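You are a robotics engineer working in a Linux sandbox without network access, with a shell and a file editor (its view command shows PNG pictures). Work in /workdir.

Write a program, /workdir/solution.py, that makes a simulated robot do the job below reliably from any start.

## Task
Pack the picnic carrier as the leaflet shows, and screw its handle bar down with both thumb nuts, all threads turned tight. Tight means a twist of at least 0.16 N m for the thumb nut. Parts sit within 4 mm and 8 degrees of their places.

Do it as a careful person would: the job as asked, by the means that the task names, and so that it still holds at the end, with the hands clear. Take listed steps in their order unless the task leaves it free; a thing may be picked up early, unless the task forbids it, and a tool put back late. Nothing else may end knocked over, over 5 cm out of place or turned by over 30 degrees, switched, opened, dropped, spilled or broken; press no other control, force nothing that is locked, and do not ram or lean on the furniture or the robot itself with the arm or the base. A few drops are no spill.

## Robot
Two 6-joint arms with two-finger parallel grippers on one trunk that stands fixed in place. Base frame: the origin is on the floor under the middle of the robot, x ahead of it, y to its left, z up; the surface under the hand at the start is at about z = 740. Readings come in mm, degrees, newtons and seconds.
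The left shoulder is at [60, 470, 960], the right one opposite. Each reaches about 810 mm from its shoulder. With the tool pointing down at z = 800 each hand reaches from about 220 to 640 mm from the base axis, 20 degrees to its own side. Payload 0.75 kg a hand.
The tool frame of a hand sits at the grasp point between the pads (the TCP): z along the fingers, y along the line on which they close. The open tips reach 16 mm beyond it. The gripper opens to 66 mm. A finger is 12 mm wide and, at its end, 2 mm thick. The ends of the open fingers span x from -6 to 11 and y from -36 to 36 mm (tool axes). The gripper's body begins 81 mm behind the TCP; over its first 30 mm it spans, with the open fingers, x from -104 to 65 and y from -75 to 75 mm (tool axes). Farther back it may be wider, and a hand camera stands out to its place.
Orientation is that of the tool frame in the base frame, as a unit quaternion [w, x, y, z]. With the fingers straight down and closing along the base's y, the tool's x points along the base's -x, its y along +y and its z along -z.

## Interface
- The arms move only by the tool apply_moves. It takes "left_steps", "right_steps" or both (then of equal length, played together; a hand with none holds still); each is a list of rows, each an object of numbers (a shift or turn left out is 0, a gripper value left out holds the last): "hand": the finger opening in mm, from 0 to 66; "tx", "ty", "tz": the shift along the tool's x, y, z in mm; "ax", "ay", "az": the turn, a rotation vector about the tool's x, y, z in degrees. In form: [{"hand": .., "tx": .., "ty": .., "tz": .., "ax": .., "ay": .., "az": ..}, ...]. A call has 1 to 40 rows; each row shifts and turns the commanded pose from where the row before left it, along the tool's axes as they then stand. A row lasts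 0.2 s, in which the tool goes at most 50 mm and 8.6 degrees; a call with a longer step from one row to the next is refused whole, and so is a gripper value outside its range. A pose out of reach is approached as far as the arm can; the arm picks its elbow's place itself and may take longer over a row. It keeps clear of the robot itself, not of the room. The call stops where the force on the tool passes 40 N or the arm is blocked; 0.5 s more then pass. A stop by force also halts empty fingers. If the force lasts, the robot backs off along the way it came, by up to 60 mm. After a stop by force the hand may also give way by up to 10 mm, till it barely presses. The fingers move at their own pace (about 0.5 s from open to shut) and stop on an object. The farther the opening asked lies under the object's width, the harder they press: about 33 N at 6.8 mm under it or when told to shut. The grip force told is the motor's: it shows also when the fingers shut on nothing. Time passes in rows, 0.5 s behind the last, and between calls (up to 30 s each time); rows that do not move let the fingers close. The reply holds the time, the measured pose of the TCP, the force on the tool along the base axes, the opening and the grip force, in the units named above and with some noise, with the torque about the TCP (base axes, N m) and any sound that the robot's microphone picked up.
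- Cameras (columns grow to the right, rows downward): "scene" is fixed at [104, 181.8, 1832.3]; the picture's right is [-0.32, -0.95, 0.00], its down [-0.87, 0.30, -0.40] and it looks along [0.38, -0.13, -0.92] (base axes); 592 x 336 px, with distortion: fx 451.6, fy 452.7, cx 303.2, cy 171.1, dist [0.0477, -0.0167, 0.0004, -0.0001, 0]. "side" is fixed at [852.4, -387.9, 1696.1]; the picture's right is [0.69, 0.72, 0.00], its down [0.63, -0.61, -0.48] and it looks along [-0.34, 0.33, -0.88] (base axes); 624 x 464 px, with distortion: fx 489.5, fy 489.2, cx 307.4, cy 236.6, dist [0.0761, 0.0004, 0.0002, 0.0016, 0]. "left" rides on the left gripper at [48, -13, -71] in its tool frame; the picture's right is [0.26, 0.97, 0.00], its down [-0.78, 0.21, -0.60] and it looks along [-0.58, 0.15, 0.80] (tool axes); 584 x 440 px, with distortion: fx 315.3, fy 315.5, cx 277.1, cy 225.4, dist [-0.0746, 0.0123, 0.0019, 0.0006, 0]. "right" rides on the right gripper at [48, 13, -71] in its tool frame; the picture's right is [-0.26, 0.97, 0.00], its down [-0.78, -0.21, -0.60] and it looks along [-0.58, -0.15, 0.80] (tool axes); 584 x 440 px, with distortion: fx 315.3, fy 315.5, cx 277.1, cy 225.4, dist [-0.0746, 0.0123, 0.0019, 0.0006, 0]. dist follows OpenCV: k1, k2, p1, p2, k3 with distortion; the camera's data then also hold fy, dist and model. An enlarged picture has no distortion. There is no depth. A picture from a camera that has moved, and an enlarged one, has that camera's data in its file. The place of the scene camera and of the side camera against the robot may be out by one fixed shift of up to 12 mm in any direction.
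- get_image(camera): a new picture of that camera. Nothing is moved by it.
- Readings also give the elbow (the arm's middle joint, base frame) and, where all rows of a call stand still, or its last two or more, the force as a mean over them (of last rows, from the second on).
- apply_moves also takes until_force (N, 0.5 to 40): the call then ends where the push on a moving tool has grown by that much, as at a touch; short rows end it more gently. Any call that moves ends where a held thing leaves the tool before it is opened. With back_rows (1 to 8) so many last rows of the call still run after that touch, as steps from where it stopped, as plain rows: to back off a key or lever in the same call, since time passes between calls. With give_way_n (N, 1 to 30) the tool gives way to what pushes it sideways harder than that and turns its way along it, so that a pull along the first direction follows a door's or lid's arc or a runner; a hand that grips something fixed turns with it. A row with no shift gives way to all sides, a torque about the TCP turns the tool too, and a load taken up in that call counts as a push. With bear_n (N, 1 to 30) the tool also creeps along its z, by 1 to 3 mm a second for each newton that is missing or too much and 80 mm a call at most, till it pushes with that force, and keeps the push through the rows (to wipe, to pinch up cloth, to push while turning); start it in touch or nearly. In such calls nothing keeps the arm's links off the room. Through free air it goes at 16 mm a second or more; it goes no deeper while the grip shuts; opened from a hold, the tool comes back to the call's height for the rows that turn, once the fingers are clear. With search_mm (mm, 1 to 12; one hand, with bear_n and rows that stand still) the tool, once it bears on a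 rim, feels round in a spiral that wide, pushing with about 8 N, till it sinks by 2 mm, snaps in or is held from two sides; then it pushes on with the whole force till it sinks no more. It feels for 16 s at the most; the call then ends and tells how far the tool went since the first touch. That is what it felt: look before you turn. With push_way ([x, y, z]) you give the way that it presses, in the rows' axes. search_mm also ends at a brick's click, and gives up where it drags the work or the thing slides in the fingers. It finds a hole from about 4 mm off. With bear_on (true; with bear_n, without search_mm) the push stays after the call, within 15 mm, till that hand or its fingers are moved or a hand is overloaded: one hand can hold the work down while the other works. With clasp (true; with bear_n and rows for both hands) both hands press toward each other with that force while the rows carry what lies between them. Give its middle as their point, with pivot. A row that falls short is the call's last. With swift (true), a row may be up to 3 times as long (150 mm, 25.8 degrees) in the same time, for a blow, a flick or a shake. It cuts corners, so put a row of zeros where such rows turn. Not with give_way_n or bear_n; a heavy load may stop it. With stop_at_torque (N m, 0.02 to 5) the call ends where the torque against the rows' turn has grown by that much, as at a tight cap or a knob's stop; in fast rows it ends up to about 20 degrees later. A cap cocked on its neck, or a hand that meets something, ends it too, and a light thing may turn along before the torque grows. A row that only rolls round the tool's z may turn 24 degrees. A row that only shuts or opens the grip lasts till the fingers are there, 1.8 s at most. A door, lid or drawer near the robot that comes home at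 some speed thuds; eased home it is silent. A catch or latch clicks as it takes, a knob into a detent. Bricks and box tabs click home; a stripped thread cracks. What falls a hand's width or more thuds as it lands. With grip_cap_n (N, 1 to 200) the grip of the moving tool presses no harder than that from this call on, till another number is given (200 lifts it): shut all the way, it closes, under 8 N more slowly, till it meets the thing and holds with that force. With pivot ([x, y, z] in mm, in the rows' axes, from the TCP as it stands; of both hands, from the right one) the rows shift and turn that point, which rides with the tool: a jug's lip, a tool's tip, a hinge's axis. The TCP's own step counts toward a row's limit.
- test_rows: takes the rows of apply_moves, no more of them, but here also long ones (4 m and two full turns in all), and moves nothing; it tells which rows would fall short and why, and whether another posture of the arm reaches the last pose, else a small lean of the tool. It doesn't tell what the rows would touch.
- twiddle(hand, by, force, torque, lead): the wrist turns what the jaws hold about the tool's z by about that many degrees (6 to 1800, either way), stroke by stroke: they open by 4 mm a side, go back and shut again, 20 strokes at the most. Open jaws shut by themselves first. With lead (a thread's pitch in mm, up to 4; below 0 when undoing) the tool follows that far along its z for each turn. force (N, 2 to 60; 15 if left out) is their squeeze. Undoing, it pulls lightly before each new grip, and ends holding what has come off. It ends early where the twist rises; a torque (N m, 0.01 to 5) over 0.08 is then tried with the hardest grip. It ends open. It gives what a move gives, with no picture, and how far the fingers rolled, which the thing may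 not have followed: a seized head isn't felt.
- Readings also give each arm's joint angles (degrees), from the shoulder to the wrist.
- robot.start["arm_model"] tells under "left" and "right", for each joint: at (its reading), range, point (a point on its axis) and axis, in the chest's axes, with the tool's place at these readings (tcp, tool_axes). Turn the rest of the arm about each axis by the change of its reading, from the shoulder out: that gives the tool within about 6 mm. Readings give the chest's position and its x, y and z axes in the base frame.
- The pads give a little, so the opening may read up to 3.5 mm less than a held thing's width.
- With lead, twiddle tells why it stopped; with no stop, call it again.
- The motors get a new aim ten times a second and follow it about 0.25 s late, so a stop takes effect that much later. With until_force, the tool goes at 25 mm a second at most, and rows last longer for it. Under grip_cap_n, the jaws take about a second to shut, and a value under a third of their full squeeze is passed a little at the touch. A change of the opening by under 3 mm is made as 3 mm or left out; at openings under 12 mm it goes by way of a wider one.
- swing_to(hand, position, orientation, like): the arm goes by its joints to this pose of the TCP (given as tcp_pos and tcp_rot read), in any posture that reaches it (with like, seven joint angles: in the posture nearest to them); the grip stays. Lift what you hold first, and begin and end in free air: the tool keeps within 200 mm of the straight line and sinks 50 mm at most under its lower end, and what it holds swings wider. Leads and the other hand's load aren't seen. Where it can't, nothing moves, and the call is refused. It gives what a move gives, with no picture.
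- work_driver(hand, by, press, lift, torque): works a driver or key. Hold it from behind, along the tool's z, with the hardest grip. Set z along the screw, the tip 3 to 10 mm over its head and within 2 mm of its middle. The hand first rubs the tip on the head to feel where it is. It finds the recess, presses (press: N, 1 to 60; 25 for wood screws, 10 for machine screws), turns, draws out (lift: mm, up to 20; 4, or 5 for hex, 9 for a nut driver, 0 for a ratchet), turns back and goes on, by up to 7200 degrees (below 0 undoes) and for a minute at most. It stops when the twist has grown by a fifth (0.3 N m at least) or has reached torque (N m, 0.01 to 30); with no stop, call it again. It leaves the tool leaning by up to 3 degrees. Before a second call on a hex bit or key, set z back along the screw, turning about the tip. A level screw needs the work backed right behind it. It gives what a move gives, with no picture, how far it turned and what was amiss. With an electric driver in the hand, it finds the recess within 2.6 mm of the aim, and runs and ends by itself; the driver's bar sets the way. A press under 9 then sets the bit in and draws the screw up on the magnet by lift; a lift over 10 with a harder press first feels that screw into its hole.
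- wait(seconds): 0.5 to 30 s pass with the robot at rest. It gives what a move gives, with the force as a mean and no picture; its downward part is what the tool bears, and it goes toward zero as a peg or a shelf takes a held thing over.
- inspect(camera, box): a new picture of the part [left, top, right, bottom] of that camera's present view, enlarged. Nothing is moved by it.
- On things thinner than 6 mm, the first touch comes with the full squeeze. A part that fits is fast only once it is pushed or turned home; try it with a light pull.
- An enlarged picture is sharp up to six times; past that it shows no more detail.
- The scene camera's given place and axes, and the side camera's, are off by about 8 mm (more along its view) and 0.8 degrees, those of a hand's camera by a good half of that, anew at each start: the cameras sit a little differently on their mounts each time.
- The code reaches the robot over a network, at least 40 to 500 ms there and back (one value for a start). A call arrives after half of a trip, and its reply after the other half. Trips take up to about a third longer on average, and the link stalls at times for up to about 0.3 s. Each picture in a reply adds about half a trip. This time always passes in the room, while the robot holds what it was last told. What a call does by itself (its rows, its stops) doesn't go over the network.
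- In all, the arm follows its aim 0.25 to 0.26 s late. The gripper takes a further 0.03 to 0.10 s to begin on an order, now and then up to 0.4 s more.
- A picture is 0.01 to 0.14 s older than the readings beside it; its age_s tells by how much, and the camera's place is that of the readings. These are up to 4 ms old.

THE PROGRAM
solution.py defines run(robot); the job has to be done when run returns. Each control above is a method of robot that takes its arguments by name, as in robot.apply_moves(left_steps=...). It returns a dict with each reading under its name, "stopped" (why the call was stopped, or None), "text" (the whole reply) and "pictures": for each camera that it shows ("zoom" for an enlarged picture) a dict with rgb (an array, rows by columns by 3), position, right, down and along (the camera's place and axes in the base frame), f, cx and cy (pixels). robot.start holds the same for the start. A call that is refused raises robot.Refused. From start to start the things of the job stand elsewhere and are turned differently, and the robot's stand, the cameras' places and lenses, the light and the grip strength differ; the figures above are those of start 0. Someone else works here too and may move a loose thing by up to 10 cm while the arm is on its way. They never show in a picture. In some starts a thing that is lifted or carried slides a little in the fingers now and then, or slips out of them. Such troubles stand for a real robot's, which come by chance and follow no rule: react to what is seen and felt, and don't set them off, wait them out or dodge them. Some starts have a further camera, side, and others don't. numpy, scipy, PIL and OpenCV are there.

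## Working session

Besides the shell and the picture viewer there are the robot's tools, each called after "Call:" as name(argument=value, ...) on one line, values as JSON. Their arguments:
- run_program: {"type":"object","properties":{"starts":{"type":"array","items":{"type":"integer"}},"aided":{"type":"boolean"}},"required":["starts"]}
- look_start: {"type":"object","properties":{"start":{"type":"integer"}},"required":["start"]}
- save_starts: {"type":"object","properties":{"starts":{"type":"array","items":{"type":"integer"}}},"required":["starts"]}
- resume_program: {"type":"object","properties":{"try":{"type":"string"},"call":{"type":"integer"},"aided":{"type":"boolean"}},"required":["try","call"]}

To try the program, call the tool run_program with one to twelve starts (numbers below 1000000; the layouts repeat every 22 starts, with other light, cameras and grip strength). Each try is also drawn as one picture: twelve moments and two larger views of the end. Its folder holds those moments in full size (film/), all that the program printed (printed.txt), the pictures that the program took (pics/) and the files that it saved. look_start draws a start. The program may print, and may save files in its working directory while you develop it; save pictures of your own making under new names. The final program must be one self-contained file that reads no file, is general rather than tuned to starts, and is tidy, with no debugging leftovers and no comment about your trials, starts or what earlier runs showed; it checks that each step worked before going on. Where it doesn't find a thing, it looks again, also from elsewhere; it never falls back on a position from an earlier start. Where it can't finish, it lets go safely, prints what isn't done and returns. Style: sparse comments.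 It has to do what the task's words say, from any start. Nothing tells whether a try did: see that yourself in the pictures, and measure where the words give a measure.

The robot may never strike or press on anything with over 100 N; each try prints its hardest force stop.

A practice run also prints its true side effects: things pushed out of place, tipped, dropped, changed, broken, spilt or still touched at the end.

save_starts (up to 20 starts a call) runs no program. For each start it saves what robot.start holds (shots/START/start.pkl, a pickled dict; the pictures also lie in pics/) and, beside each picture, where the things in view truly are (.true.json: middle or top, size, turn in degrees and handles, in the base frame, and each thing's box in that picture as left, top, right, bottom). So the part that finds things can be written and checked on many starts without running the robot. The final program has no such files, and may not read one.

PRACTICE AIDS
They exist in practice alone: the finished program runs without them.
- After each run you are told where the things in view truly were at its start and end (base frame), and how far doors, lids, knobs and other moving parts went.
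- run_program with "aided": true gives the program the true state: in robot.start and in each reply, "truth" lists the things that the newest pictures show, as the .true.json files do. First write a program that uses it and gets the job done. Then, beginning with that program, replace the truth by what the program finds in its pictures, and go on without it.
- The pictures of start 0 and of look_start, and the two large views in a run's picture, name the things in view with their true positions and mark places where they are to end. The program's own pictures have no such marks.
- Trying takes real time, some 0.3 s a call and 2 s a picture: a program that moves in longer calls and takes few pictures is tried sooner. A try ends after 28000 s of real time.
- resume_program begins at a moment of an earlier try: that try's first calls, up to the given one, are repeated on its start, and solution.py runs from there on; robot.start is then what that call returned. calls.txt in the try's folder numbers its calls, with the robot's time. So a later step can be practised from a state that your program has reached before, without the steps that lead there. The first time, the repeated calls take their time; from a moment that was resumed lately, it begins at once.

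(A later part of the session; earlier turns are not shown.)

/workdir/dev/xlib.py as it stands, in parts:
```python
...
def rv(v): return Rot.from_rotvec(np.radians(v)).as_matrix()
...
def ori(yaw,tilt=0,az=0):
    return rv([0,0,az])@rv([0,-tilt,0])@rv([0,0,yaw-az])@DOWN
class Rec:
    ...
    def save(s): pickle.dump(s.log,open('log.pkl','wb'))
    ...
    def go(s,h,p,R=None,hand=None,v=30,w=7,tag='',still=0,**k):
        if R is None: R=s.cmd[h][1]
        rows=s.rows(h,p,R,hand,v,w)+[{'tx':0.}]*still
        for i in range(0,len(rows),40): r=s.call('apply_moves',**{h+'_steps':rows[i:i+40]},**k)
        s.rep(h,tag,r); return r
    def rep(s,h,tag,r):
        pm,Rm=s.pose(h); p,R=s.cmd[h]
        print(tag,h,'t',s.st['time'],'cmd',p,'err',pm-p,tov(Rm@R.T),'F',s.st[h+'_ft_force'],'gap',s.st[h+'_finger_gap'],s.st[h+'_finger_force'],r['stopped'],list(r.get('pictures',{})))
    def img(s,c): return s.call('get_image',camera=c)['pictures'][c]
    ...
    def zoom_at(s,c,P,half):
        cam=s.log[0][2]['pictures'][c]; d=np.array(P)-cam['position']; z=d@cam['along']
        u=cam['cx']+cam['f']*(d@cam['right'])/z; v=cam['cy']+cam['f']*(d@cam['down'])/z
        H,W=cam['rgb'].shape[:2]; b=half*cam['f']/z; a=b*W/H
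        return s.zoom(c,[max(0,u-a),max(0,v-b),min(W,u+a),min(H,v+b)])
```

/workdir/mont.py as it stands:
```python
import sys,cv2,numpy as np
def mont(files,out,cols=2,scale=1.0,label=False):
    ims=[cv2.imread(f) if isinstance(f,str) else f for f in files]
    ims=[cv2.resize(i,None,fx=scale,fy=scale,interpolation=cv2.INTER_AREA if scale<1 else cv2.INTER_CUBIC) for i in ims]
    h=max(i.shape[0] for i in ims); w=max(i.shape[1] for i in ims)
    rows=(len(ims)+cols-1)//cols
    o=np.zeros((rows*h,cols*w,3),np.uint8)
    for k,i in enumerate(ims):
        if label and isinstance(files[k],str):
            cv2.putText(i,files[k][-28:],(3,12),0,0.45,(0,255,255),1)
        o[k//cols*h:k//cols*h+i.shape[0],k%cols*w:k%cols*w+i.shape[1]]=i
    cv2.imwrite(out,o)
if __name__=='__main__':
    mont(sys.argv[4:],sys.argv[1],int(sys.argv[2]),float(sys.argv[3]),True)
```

```bash
cd /workdir; d=$(ls -d runs/* | tail -1); cat $d/printed.txt; ls $d $d/pics
```

```text
a left t 2.1 cmd [ 340.  300. 1010.] err [ 0.5 -1.4 -1.7] [-0.34  0.34  0.11] F [7.4, -4.1, 2.4] gap 65.9 0.1 None []
time: 2.1
left_tcp_pos: [340.5, 298.6, 1008.3]
left_tcp_rot: [-0.003, -0.001, 1.0, -0.003]
left_ft_force: [7.4, -4.1, 2.4]
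left_wrist_torque: [0.09, 0.06, 0.06]
left_finger_gap: 65.9
left_finger_force: 0.1
left_joint angles: [31.2, -4.8, 0.0, 105.5, 0.5, 79.3, 31.1]
left_elbow: [89.0, 452.0, 1264.0]
right_tcp_pos: [366.1, -200.3, 1008.5]
right_tcp_rot: [-0.009, -0.001, 1.0, -0.007]
right_ft_force: [-2.4, -2.0, -1.5]
right_wrist_torque: [0.0, -0.11, 0.02]
right_finger_gap: 65.9
right_finger_force: 0.0
right_joint angles: [41.4, 10.8, 0.0, 86.0, 0.1, 84.6, 41.2]
right_elbow: [146.3, -394.0, 1244.0]
left joints allow a turn about the tool's z of: [200.0, -140.0]
chest position: [-0.1, -0.1, 959.9]
chest axes: [[1.0, 0.0, 0.0], [0.0, 1.0, 0.0], [0.0, 0.0, 1.0]]
same left t 3.1 cmd [ 340.  300. 1010.] err [ 0.  -1.2 -1.7] [-0.34  0.34  0.  ] F [7.1, -5.3, 1.7] gap 65.9 0.0 None []
same left t 4.0 cmd [ 340.  300. 1010.] err [-0.1 -1.  -1.6] [-0.34  0.34  0.  ] F [6.7, -5.3, 2.4] gap 65.9 0.0 None []
same left t 5.0 cmd [ 340.  300. 1010.] err [-0.2 -1.  -1.7] [-0.34  0.34  0.  ] F [7.3, -4.0, 0.4] gap 65.9 0.1 None []
+x left t 6.0 cmd [ 341.  300. 1010.] err [-1.3 -0.9 -1.7] [-0.34  0.34  0.  ] F [2.3, -2.9, 0.7] gap 65.9 0.2 None []
+x left t 7.0 cmd [ 342.  300. 1010.] err [-2.3 -0.8 -1.7] [-0.34  0.34  0.  ] F [1.5, -2.3, 0.0] gap 65.9 0.0 None []
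+x left t 8.0 cmd [ 343.  300. 1010.] err [-3.2 -0.8 -1.6] [-0.34  0.34 -0.11] F [-1.2, -1.2, -0.8] gap 65.9 0.1 None []
+x left t 9.0 cmd [ 344.  300. 1010.] err [-3.5  0.1 -1.8] [-0.34  0.34 -0.11] F [-6.5, 2.3, -2.4] gap 65.9 0.0 None []
+x left t 9.9 cmd [ 345.  300. 1010.] err [-4.3  0.1 -1.7] [-0.34  0.23 -0.11] F [-6.6, 3.8, -2.8] gap 65.9 0.1 None []
+x left t 10.9 cmd [ 346.  300. 1010.] err [-3.8 -0.4 -1.2] [-0.46  0.23 -0.11] F [-7.3, 2.4, -4.3] gap 65.9 0.1 None []
-y left t 11.9 cmd [ 346.  299. 1010.] err [-3.5  0.5 -1. ] [-0.46  0.23 -0.11] F [-6.7, 2.5, -3.4] gap 65.9 0.2 None []
-y left t 12.9 cmd [ 346.  298. 1010.] err [-3.3  1.6 -0.8] [-0.46  0.23 -0.11] F [-6.1, 4.1, -4.1] gap 65.9 0.0 None []
-y left t 13.9 cmd [ 346.  297. 1010.] err [-2.8  2.3 -0.8] [-0.46  0.23 -0.11] F [-5.8, 4.5, -3.1] gap 65.9 0.0 None []
-y left t 14.8 cmd [ 346.  296. 1010.] err [-2.5  3.1 -0.5] [-0.46  0.23  0.11] F [-5.4, 5.9, -3.1] gap 65.9 0.1 None []
-y left t 15.8 cmd [ 346.  295. 1010.] err [-1.9  3.7 -1.4] [-0.34  0.46  0.23] F [-5.4, 4.8, -3.4] gap 65.9 0.0 None []
-y left t 16.8 cmd [ 346.  294. 1010.] err [-2.6  3.4 -1.6] [-0.34  0.34  0.23] F [-6.0, 3.2, -3.2] gap 65.9 0.0 None []
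+z left t 17.8 cmd [ 346.  294. 1011.] err [-2.4  3.1 -1.9] [-0.34  0.34  0.23] F [-5.4, 4.9, -4.2] gap 65.9 0.1 None []
+z left t 18.8 cmd [ 346.  294. 1012.] err [-2.5  3.1 -2.4] [-0.46  0.34  0.23] F [-4.8, 4.5, -3.2] gap 65.9 0.1 None []
+z left t 19.8 cmd [ 346.  294. 1013.] err [-2.4  2.9 -2.2] [-0.46  0.34  0.23] F [-4.6, 4.9, -3.7] gap 65.9 0.1 None []
+z left t 20.8 cmd [ 346.  294. 1014.] err [-2.2  2.8 -2.1] [-0.46  0.34  0.11] F [-4.3, 4.1, -3.6] gap 65.9 0.0 None []
+z left t 21.7 cmd [ 346.  294. 1015.] err [-1.8  2.4 -1.7] [-0.34  0.34  0.11] F [-5.6, 4.5, -3.3] gap 65.9 0.0 None []
+z left t 22.7 cmd [ 346.  294. 1016.] err [-1.7  2.3 -2.3] [-0.34  0.34  0.11] F [-6.0, 4.4, -3.1] gap 65.9 0.0 None []
-z left t 23.7 cmd [ 346.  294. 1015.] err [-1.8  2.3 -0.8] [-0.34  0.34  0.11] F [-6.0, 3.4, -2.6] gap 65.9 0.0 None []
-z left t 24.7 cmd [ 346.  294. 1014.] err [-1.4  2.   0.3] [-0.46  0.23  0.11] F [-3.5, 3.4, -2.0] gap 65.9 0.2 None []
-z left t 25.6 cmd [ 346.  294. 1013.] err [-0.8  1.5  1.6] [-0.57  0.    0.11] F [-1.6, 2.0, 0.0] gap 65.9 0.1 None []
-z left t 26.6 cmd [ 346.  294. 1012.] err [-0.8  1.5  2.6] [-0.57  0.    0.11] F [-1.8, 2.6, 0.4] gap 65.9 0.0 None []
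-z left t 27.6 cmd [ 346.  294. 1011.] err [0.3 0.7 3.2] [-0.8  -0.34  0.11] F [1.4, 0.8, 3.0] gap 65.9 0.1 None []
-z left t 28.6 cmd [ 346.  294. 1010.] err [0.2 0.7 4.1] [-0.8  -0.23  0.11] F [1.1, 0.8, 2.7] gap 65.9 0.2 None []
-z left t 29.6 cmd [ 346.  294. 1009.] err [0.8 0.3 4.9] [-0.92 -0.34  0.11] F [1.2, -0.1, 2.8] gap 65.9 0.1 None []
-z left t 30.6 cmd [ 346.  294. 1008.] err [1.1 0.4 4.7] [-0.92 -0.34  0.11] F [1.4, 0.4, 3.3] gap 65.9 0.0 None []
wait left t 33.3 cmd [ 346.  294. 1008.] err [0.7 0.3 3.6] [-0.8  -0.34  0.11] F [1.8, -0.3, 3.3] gap 65.9 0.0 None []
time: 33.3
left_tcp_pos: [346.7, 294.3, 1011.6]
left_tcp_rot: [0.003, -0.001, 1.0, -0.007]
left_ft_force: [1.8, -0.3, 3.3]
left_mean force: [1.69, -0.59, 3.41]
left_wrist_torque: [0.1, 0.05, -0.02]
left_finger_gap: 65.9
left_finger_force: 0.0
left_joint angles: [31.2, -4.1, 0.0, 104.0, 0.6, 79.4, 31.1]
left_elbow: [93.0, 449.9, 1262.9]
right_tcp_pos: [366.4, -199.9, 1008.7]
right_tcp_rot: [-0.009, -0.001, 1.0, -0.007]
right_ft_force: [-0.7, -1.0, -0.4]
right_mean force: [-0.63, -0.52, 0.01]
right_wrist_torque: [-0.01, -0.03, -0.01]
right_finger_gap: 65.9
right_finger_force: 0.1
right_joint angles: [41.3, 10.9, 0.0, 85.8, 0.1, 84.6, 41.2]
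right_elbow: [146.0, -394.1, 1242.9]
chest position: [-0.1, -0.1, 959.9]
chest axes: [[1.0, 0.0, 0.0], [0.0, 1.0, 0.0], [0.0, 0.0, 1.0]]
b left t 35.3 cmd [ 340.  150. 1100.] err [-2.3  3.6 -1.1] [-0.34  0.23  0.  ] F [-7.1, 7.8, -5.5] gap 65.9 0.1 None []
b right t 36.9 cmd [ 340. -150. 1100.] err [-0.2 -2.8  0.7] [ 0.   -0.23 -0.11] F [-5.9, -7.7, -5.7] gap 65.9 0.1 None []
look right t 41.5 cmd [ 340.  -60. 1140.] err [-2.7 -1.   0.5] [-0.28 -0.29  0.21] F [-4.9, -2.9, -1.7] gap 65.9 0.1 None []
b left t 44.1 cmd [ 340.  150. 1100.] err [-0.1  2.   0.3] [-0.04  0.11  0.03] F [-5.3, 7.3, -5.3] gap 65.9 0.1 None []
b left t 46.7 cmd [ 340.  150. 1100.] err [0.3 1.  0.3] [-0.16  0.   -0.32] F [-0.8, 1.9, -0.8] gap 65.9 0.1 None []
b left t 49.3 cmd [ 340.  150. 1100.] err [0.  1.  0.2] [-0.21  0.09 -8.49] F [1.7, -1.6, 1.3] gap 65.9 0.1 None []
b left t 51.9 cmd [ 340.  150. 1100.] err [-0.2  1.   0.3] [-0.16  0.16 -8.03] F [-5.6, 5.0, -3.6] gap 20.3 0.1 None []
b left t 54.4 cmd [ 340.  150. 1100.] err [-0.2  1.3  0.6] [-0.24  0.24 -8.11] F [-5.0, 5.9, -5.4] gap 0.0 23.7 None []
b left t 59.0 cmd [ 340.  150. 1100.] err [0.2 1.4 0.7] [-0.23  0.11 -7.91] F [-3.8, 2.6, -1.1] gap 0.0 23.8 None []
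runs/004_start0:
calls.txt
film
film.png
log.pkl
pics
printed.txt
solution.py

runs/004_start0/pics:
000_left.json
000_left.png
000_right.json
000_right.png
000_scene.json
000_scene.png
000_side.json
000_side.png
040_zoom.json
040_zoom.png
041_zoom.json
041_zoom.png
044_right.json
044_right.png
046_right.json
046_right.png
049_right.json
049_right.png
051_right.json
051_right.png
054_right.json
054_right.png
055_left.json
055_left.png
057_right.json
057_right.png
058_left.json
058_left.png
061_right.json
061_right.png
```

```bash
cd /workdir; d=runs/004_start0/pics; python3 mont.py /tmp/m.png 3 1 $d/040_zoom.png $d/041_zoom.png $d/044_right.png $d/046_right.png $d/049_right.png $d/051_right.png $d/055_left.png $d/058_left.png $d/061_right.png
```

```text
(no output)
```

View /tmp/m.png

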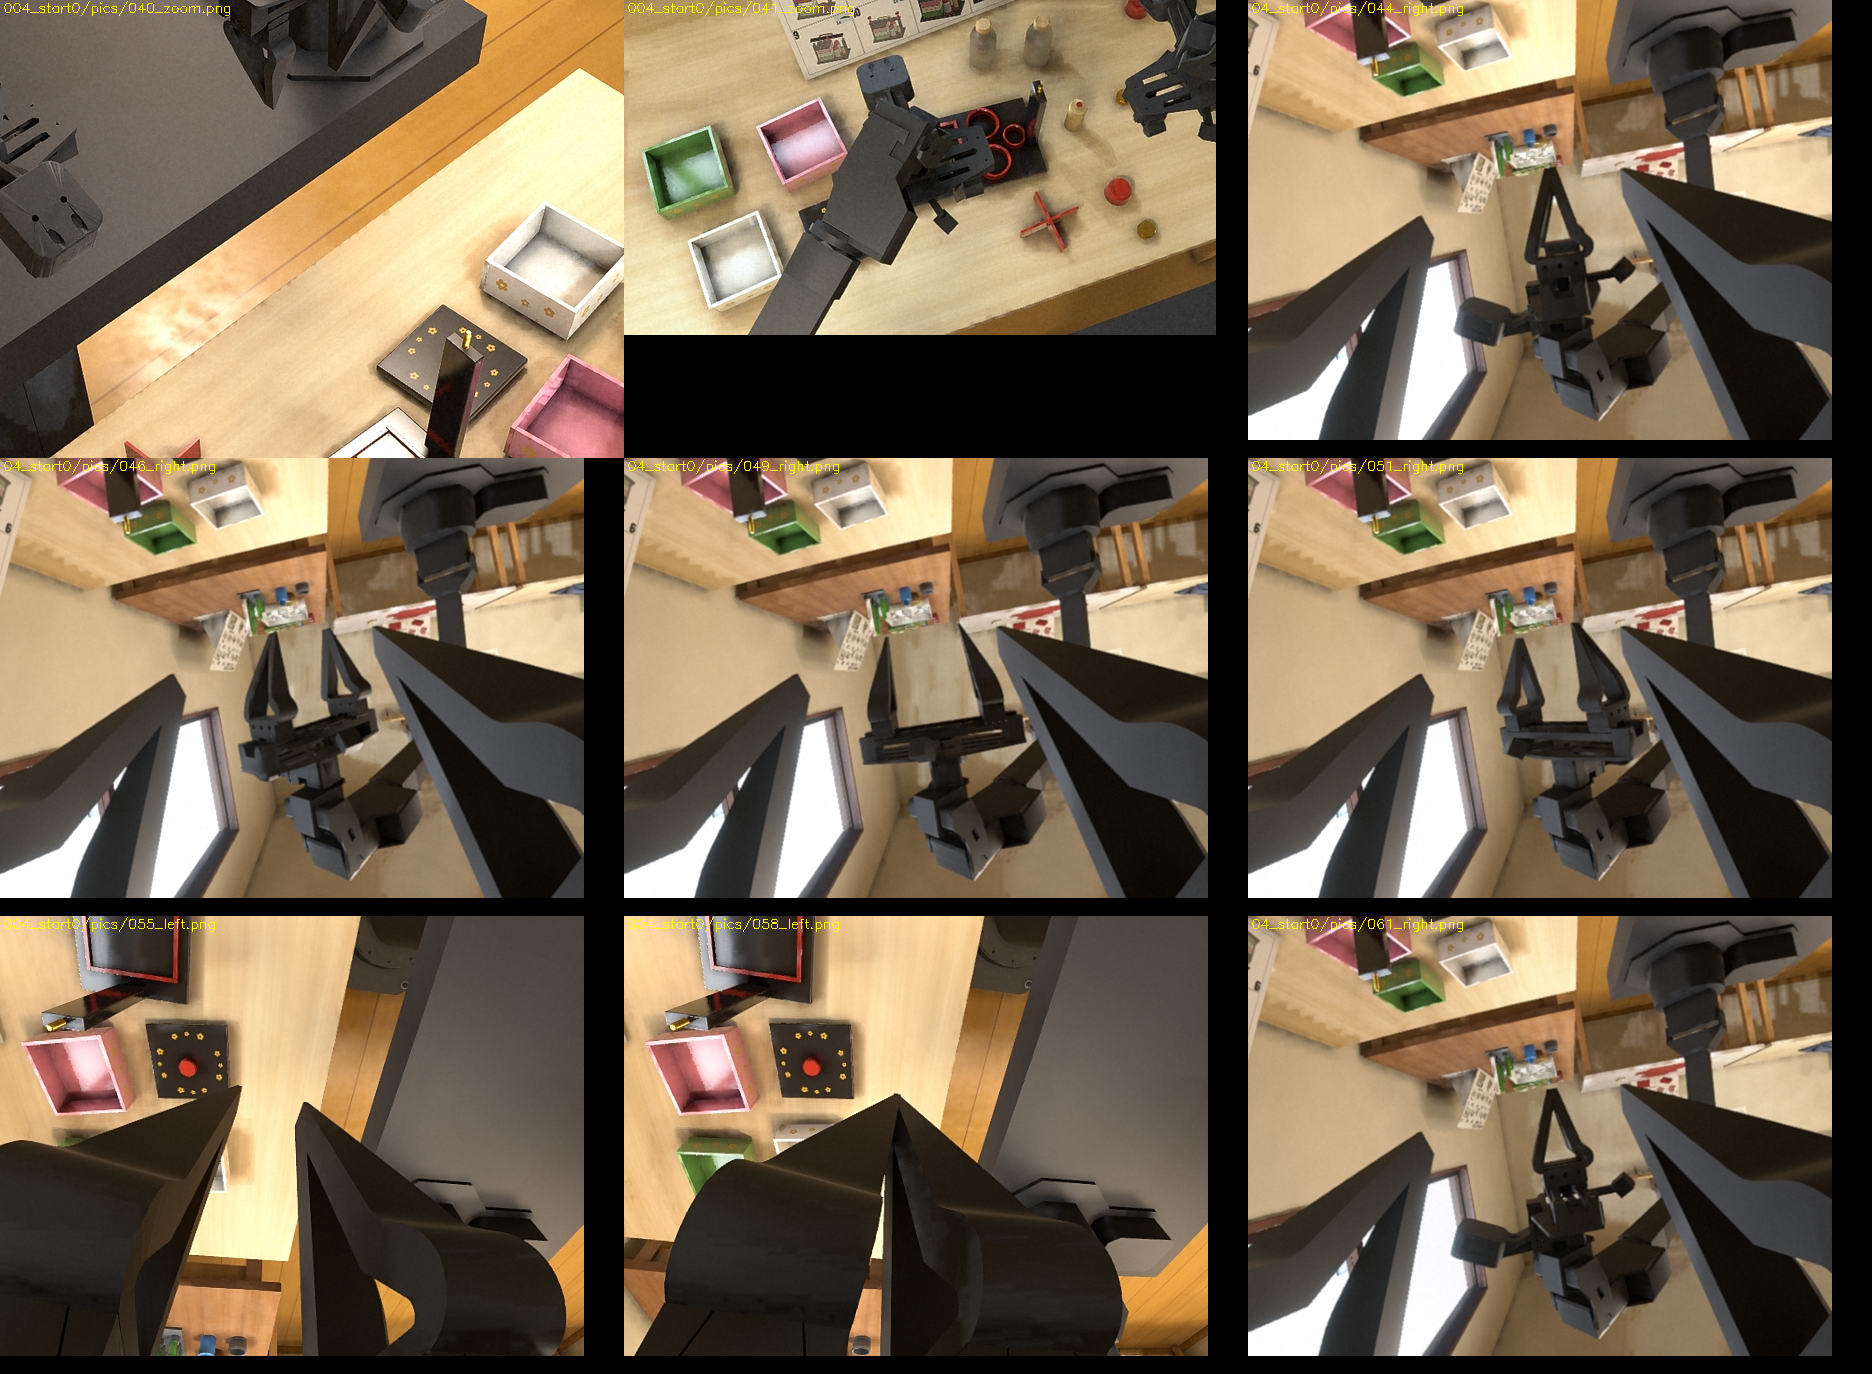

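```bash
cd /workdir; cat > dev/x2.py <<'E'
def run(robot):
    r=Rec(robot)
    try:
        T=robot.start['truth']
        r.go('left',[200,300,1100],ori(0)); r.go('right',[200,-300,1100],ori(0))
        for c in ('scene','side'):
            r.img(c)
            for t in T:
                r.zoom_at(c,t['centre'],max(35,0.62*max(t['size'])))
        rng=np.random.default_rng(1)
        F=np.array(T[0]['centre']); F[2]=760
        for h,s in (('left',1),('right',-1)):
            for k in range(14):
                p=np.array([rng.uniform(300,470),s*rng.uniform(60,220)+30,rng.uniform(1000,1080)])
                az=np.degrees(np.arctan2(p[1]-s*470,p[0]-60))
                look=np.degrees(np.arctan2(F[1]-p[1],F[0]-p[0]))
                R=ori(np.clip(look,-100,100)+rng.uniform(-15,15),rng.uniform(0,15),az)
                if np.hypot(p[0]-60,p[1]-s*470)>545: p[:2]=np.array([60,s*470])+545*np.array([np.cos(np.radians(az)),np.sin(np.radians(az))])
                r.go(h,p,R,still=2); r.img(h)
            r.go(h,[200,s*300,1100],ori(0))
    finally: r.save()
E
cat dev/xlib.py dev/x2.py > solution.py; sed -i 's/        print(tag,h/        if tag: print(tag,h/' dev/xlib.py; cat dev/xlib.py dev/x2.py > solution.py
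```

```text
(no output)
```

Call:
run_program(starts=[0,8], aided=true)

```text
start 0: the program ran to its end; ended at 90 s after 90 calls; force stops 0; side effects: none; picture: runs/005_start0/film.png
truly, at the start (base frame, mm): carrier frame middle [502.0, 53.0, 836.0], turned -94.0 degrees; green tier middle [604.0, 469.0, 763.0], turned -87.0 degrees; white tier middle [441.0, 424.0, 763.0], turned 6.0 degrees; pink tier middle [591.0, 286.0, 763.0], turned 99.0 degrees; cross divider middle [347.0, -39.0, 755.0], turned -85.0 degrees; tier lid middle [442.0, 265.0, 754.0], turned -86.0 degrees; sake flask middle [632.0, -129.0, 798.0], turned -117.0 degrees; sake cup middle [663.0, -335.0, 754.0], turned 130.0 degrees; sake flask middle [658.0, -40.0, 798.0], turned 7.0 degrees; sake cup middle [360.0, -164.0, 754.0], turned 135.0 degrees; spice shaker middle [493.0, -141.0, 780.0], turned 19.0 degrees; handle bar middle [443.0, -394.0, 765.0], turned 28.0 degrees; thumb nut middle [288.0, -178.0, 748.0], turned -65.0 degrees; thumb nut middle [508.0, -239.0, 748.0], turned 47.0 degrees
truly, at the end (base frame, mm): carrier frame middle [502.0, 53.0, 836.0], turned -94.0 degrees; green tier middle [604.0, 469.0, 763.0], turned -87.0 degrees; white tier middle [441.0, 424.0, 763.0], turned 6.0 degrees; pink tier middle [591.0, 286.0, 763.0], turned 99.0 degrees; cross divider middle [347.0, -39.0, 755.0], turned -85.0 degrees; tier lid middle [442.0, 265.0, 754.0], turned -86.0 degrees; sake flask middle [632.0, -129.0, 798.0], turned -117.0 degrees; sake cup middle [663.0, -335.0, 754.0], turned 130.0 degrees; sake flask middle [658.0, -40.0, 798.0], turned 7.0 degrees; sake cup middle [360.0, -164.0, 754.0], turned 135.0 degrees; spice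 shaker middle [493.0, -141.0, 780.0], turned 19.0 degrees; handle bar middle [443.0, -394.0, 765.0], turned 28.0 degrees; thumb nut middle [288.0, -178.0, 748.0], turned -65.0 degrees; thumb nut middle [508.0, -239.0, 748.0], turned 47.0 degrees

start 8: the program ran to its end; ended at 67 s after 90 calls; force stops 0; side effects: none; picture: runs/005_start8/film.png
truly, at the start (base frame, mm): carrier frame middle [446.0, 41.0, 836.0], turned 89.0 degrees; green tier middle [667.0, 529.0, 763.0], turned -108.0 degrees; white tier middle [450.0, 500.0, 763.0], turned -103.0 degrees; pink tier middle [579.0, 289.0, 763.0], turned 146.0 degrees; cross divider middle [323.0, -161.0, 755.0], turned 80.0 degrees; tier lid middle [362.0, 341.0, 754.0], turned -76.0 degrees; sake flask middle [725.0, -229.0, 798.0], turned -57.0 degrees; sake cup middle [325.0, 169.0, 754.0], turned 38.0 degrees; sake flask middle [594.0, -213.0, 798.0], turned -74.0 degrees; sake cup middle [474.0, -181.0, 754.0], turned -41.0 degrees; spice shaker middle [560.0, -116.0, 780.0], turned 132.0 degrees; handle bar middle [473.0, -379.0, 765.0], turned 70.0 degrees; thumb nut middle [584.0, -34.0, 748.0], turned 72.0 degrees; thumb nut middle [308.0, -57.0, 748.0], turned 35.0 degrees
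truly, at the end (base frame, mm): carrier frame middle [446.0, 41.0, 836.0], turned 89.0 degrees; green tier middle [667.0, 529.0, 763.0], turned -108.0 degrees; white tier middle [450.0, 500.0, 763.0], turned -103.0 degrees; pink tier middle [579.0, 289.0, 763.0], turned 146.0 degrees; cross divider middle [323.0, -161.0, 755.0], turned 80.0 degrees; tier lid middle [362.0, 341.0, 754.0], turned -76.0 degrees; sake flask middle [725.0, -229.0, 798.0], turned -57.0 degrees; sake cup middle [325.0, 169.0, 754.0], turned 38.0 degrees; sake flask middle [594.0, -213.0, 798.0], turned -74.0 degrees; sake cup middle [474.0, -181.0, 754.0], turned -41.0 degrees; spice shaker middle [560.0, -116.0, 780.0], turned 132.0 degrees; handle bar middle [473.0, -379.0, 765.0], turned 70.0 degrees; thumb nut middle [584.0, -34.0, 748.0], turned 72.0 degrees; thumb nut middle [308.0, -57.0, 748.0], turned 35.0 degrees
```

```bash
cd /workdir; ls runs; d=$(ls -d runs/*start0 | tail -1); ls $d/pics | grep png | tr '\n' ' '
```

```text
002_start0
004_start0
005_start0
005_start8
000_left.png 000_right.png 000_scene.png 000_side.png 003_scene.png 004_zoom.png 005_zoom.png 006_zoom.png 007_zoom.png 008_zoom.png 009_zoom.png 010_zoom.png 011_zoom.png 012_zoom.png 013_zoom.png 014_zoom.png 015_zoom.png 016_zoom.png 018_zoom.png 019_side.png 020_zoom.png 021_zoom.png 022_zoom.png 023_zoom.png 024_zoom.png 025_zoom.png 026_zoom.png 027_zoom.png 028_zoom.png 029_zoom.png 030_zoom.png 032_zoom.png 033_zoom.png 034_zoom.png 036_left.png 039_left.png 041_left.png 043_left.png 046_left.png 048_left.png 051_left.png 053_left.png 055_left.png 058_left.png 060_left.png 063_left.png 065_left.png 067_left.png 071_right.png 073_right.png 076_right.png 078_right.png 081_right.png 083_right.png 086_right.png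 088_right.png 090_right.png 093_right.png 095_right.png 098_right.png 100_right.png 102_right.png 
```

```bash
cd /workdir; d=runs/005_start0/pics; python3 mont.py /tmp/m.png 3 1 $d/02[0-9]_zoom.png $d/03[2-3]_zoom.png
```

```text
(no output)
```

View /tmp/m.png

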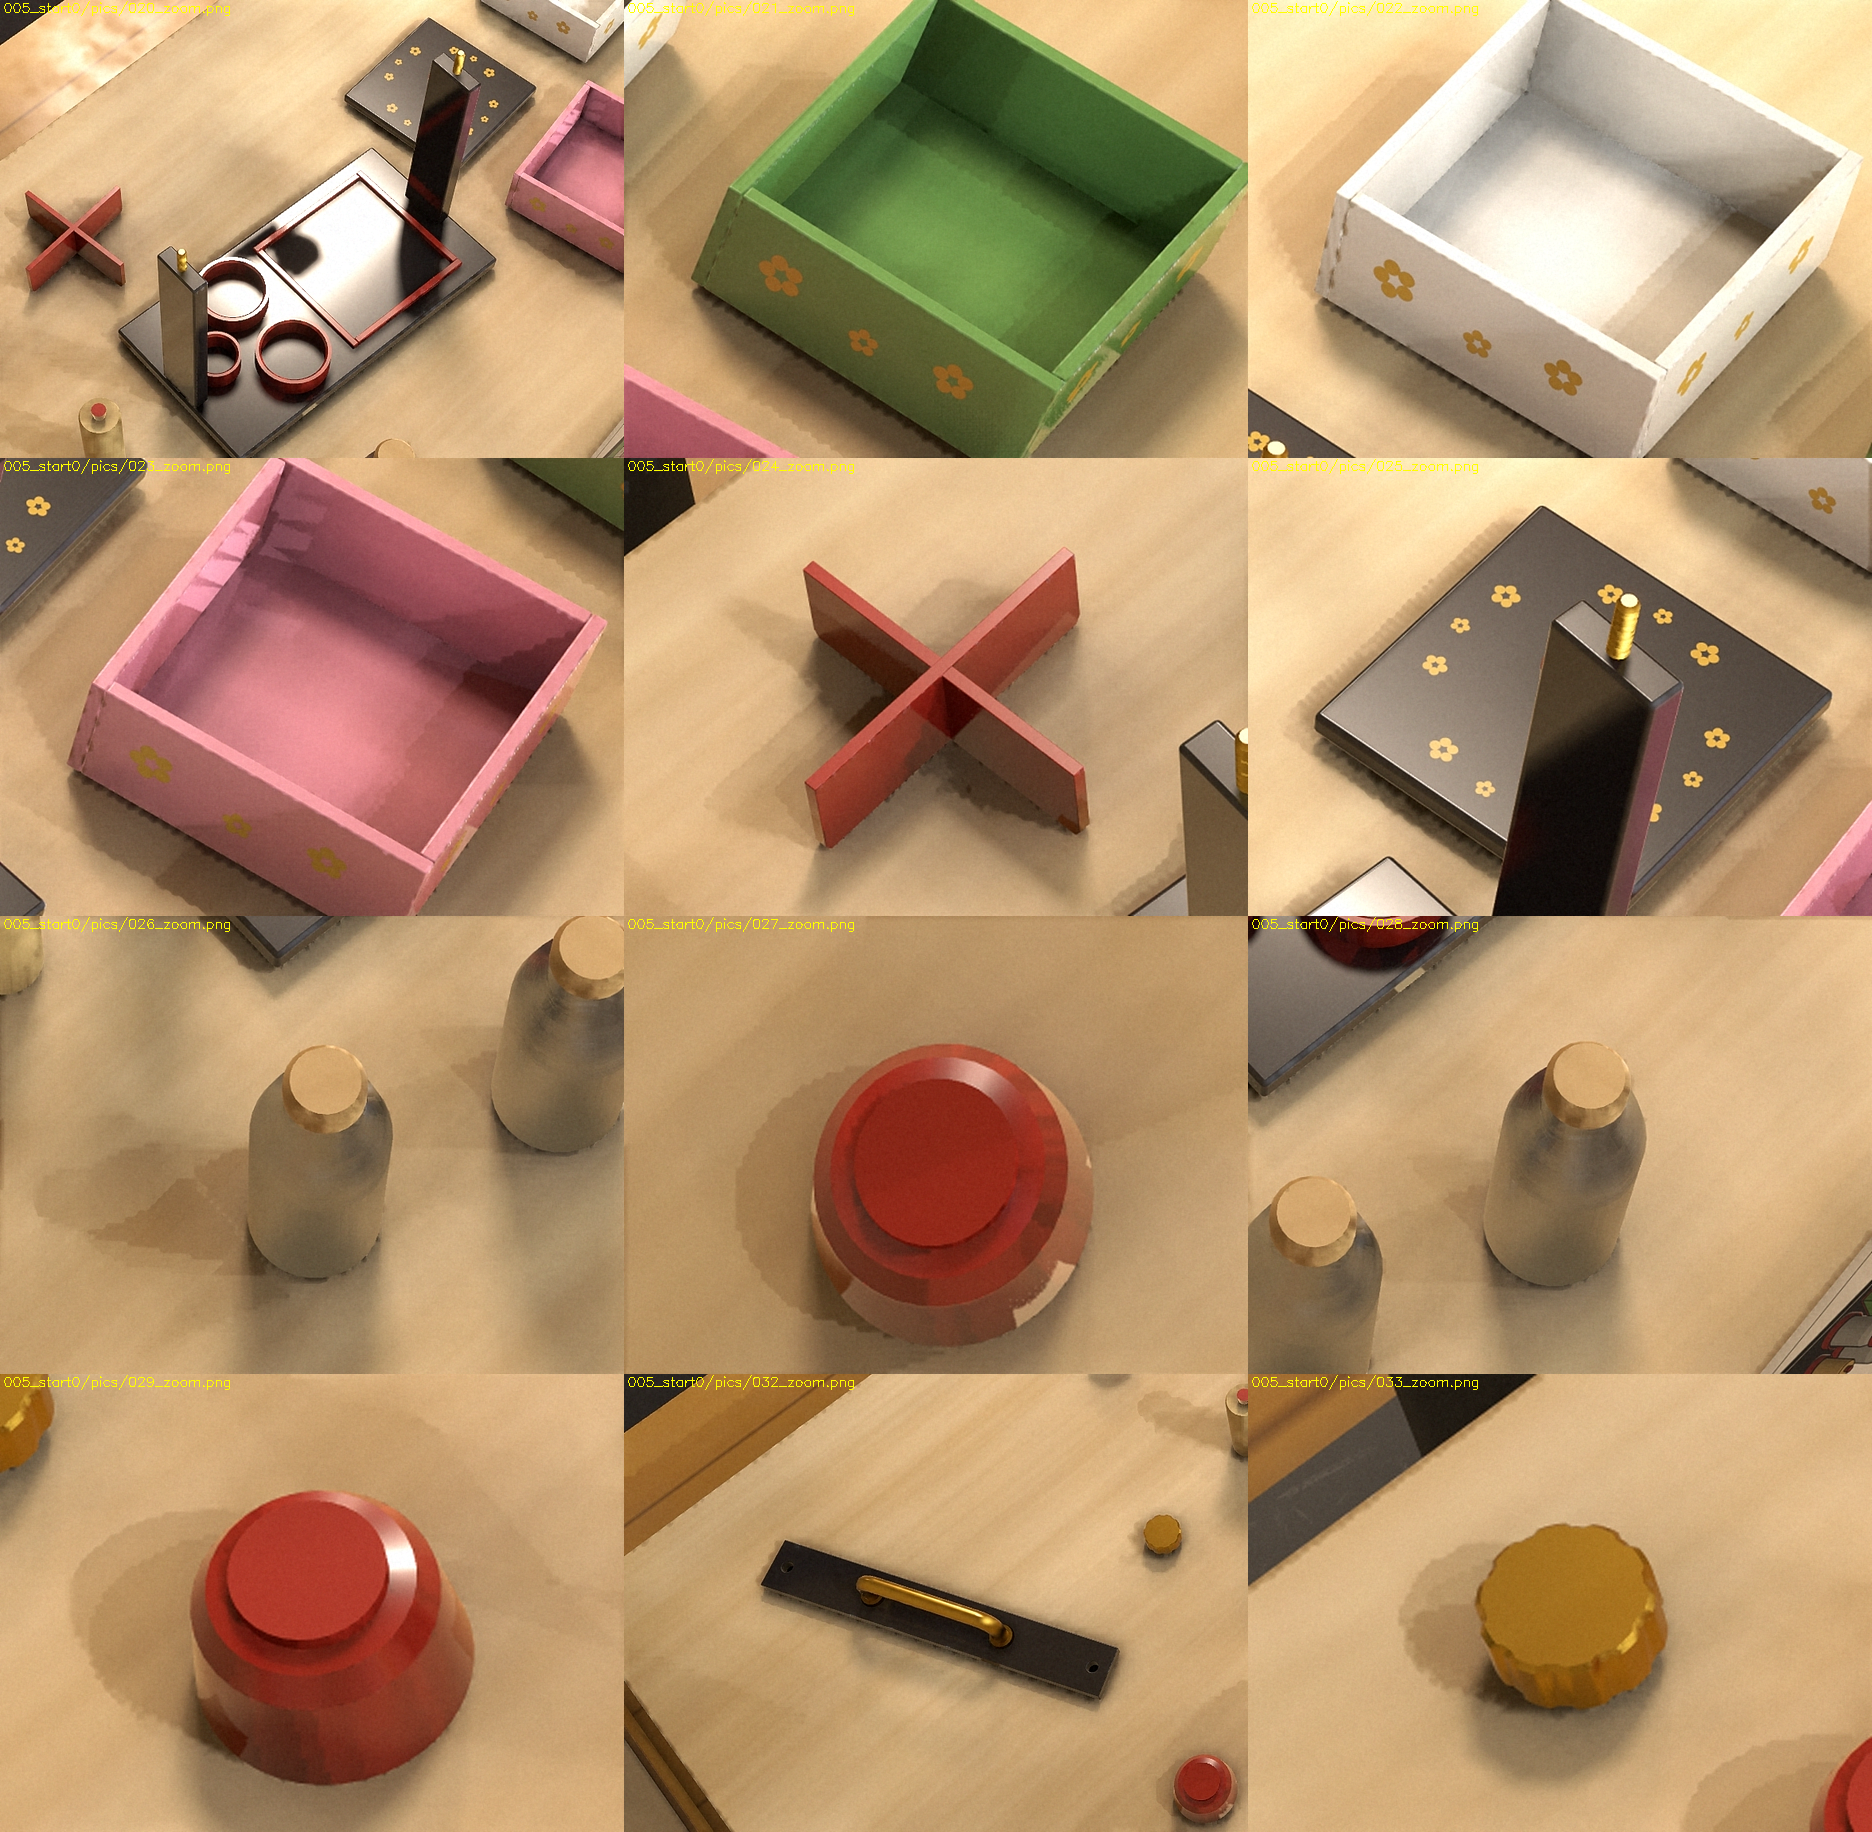

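```bash
cd /workdir; cat > dev/rect.py <<'E'
import sys,pickle,numpy as np,cv2
sys.path[:0]=['/workdir','/workdir/dev']
from xlib import *
from mont import mont
def pics(run):
    out=[]
    for n,k,r in pickle.load(open(f'/workdir/runs/{run}/log.pkl','rb')):
        for c,p in r.get('pictures',{}).items(): out.append((k.get('camera',c),c,p,r))
    return out
def proj(p,P):
    d=P-p['position']; z=d@p['along']; x=d@p['right']/z; y=d@p['down']/z
    if 'dist' in p:
        k1,k2,p1,p2,_=p['dist']; r=x*x+y*y; s=1+k1*r+k2*r*r
        x,y=x*s+2*p1*x*y+p2*(r+2*x*x),y*s+p1*(r+2*y*y)+2*p2*x*y
    return np.stack([p['cx']+p['f']*x,p['cy']+p.get('fy',p['f'])*y],-1)
def rect(p,c,yaw,z,hx,hy,k):
    X,Y=np.meshgrid(np.arange(-hx,hx,1/k),-np.arange(-hy,hy,1/k))
    P=np.stack([X,Y,0*X],-1)@rv([0,0,yaw]).T+[c[0],c[1],z]
    uv=proj(p,P).astype(np.float32)
    im=cv2.remap(p['rgb'][...,::-1].copy(),uv[...,0],uv[...,1],cv2.INTER_CUBIC)
    for x in range(-hx//10*10,hx,10): cv2.line(im,(int((x+hx)*k),0),(int((x+hx)*k),14 if x%50==0 else 6),(255,255,0))
    for y in range(-hy//10*10,hy,10): cv2.line(im,(0,int((hy-y)*k)),(14 if y%50==0 else 6,int((hy-y)*k)),(255,255,0))
    return im
if __name__=='__main__':
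    P=pics('005_start8'); T=P[0][3]['truth'][0]
    Z=[p for p in P if p[1]=='zoom']
    mont([rect(Z[0][2],T['centre'],T['yaw'],750,160,100,3),rect(Z[14][2],T['centre'],T['yaw'],750,160,100,3)]+[p[2]['rgb'][...,::-1] for p in P if p[1]=='left'][1:3],'/tmp/m.png',2)
E
python3 dev/rect.py
```

```text
(no output)
```

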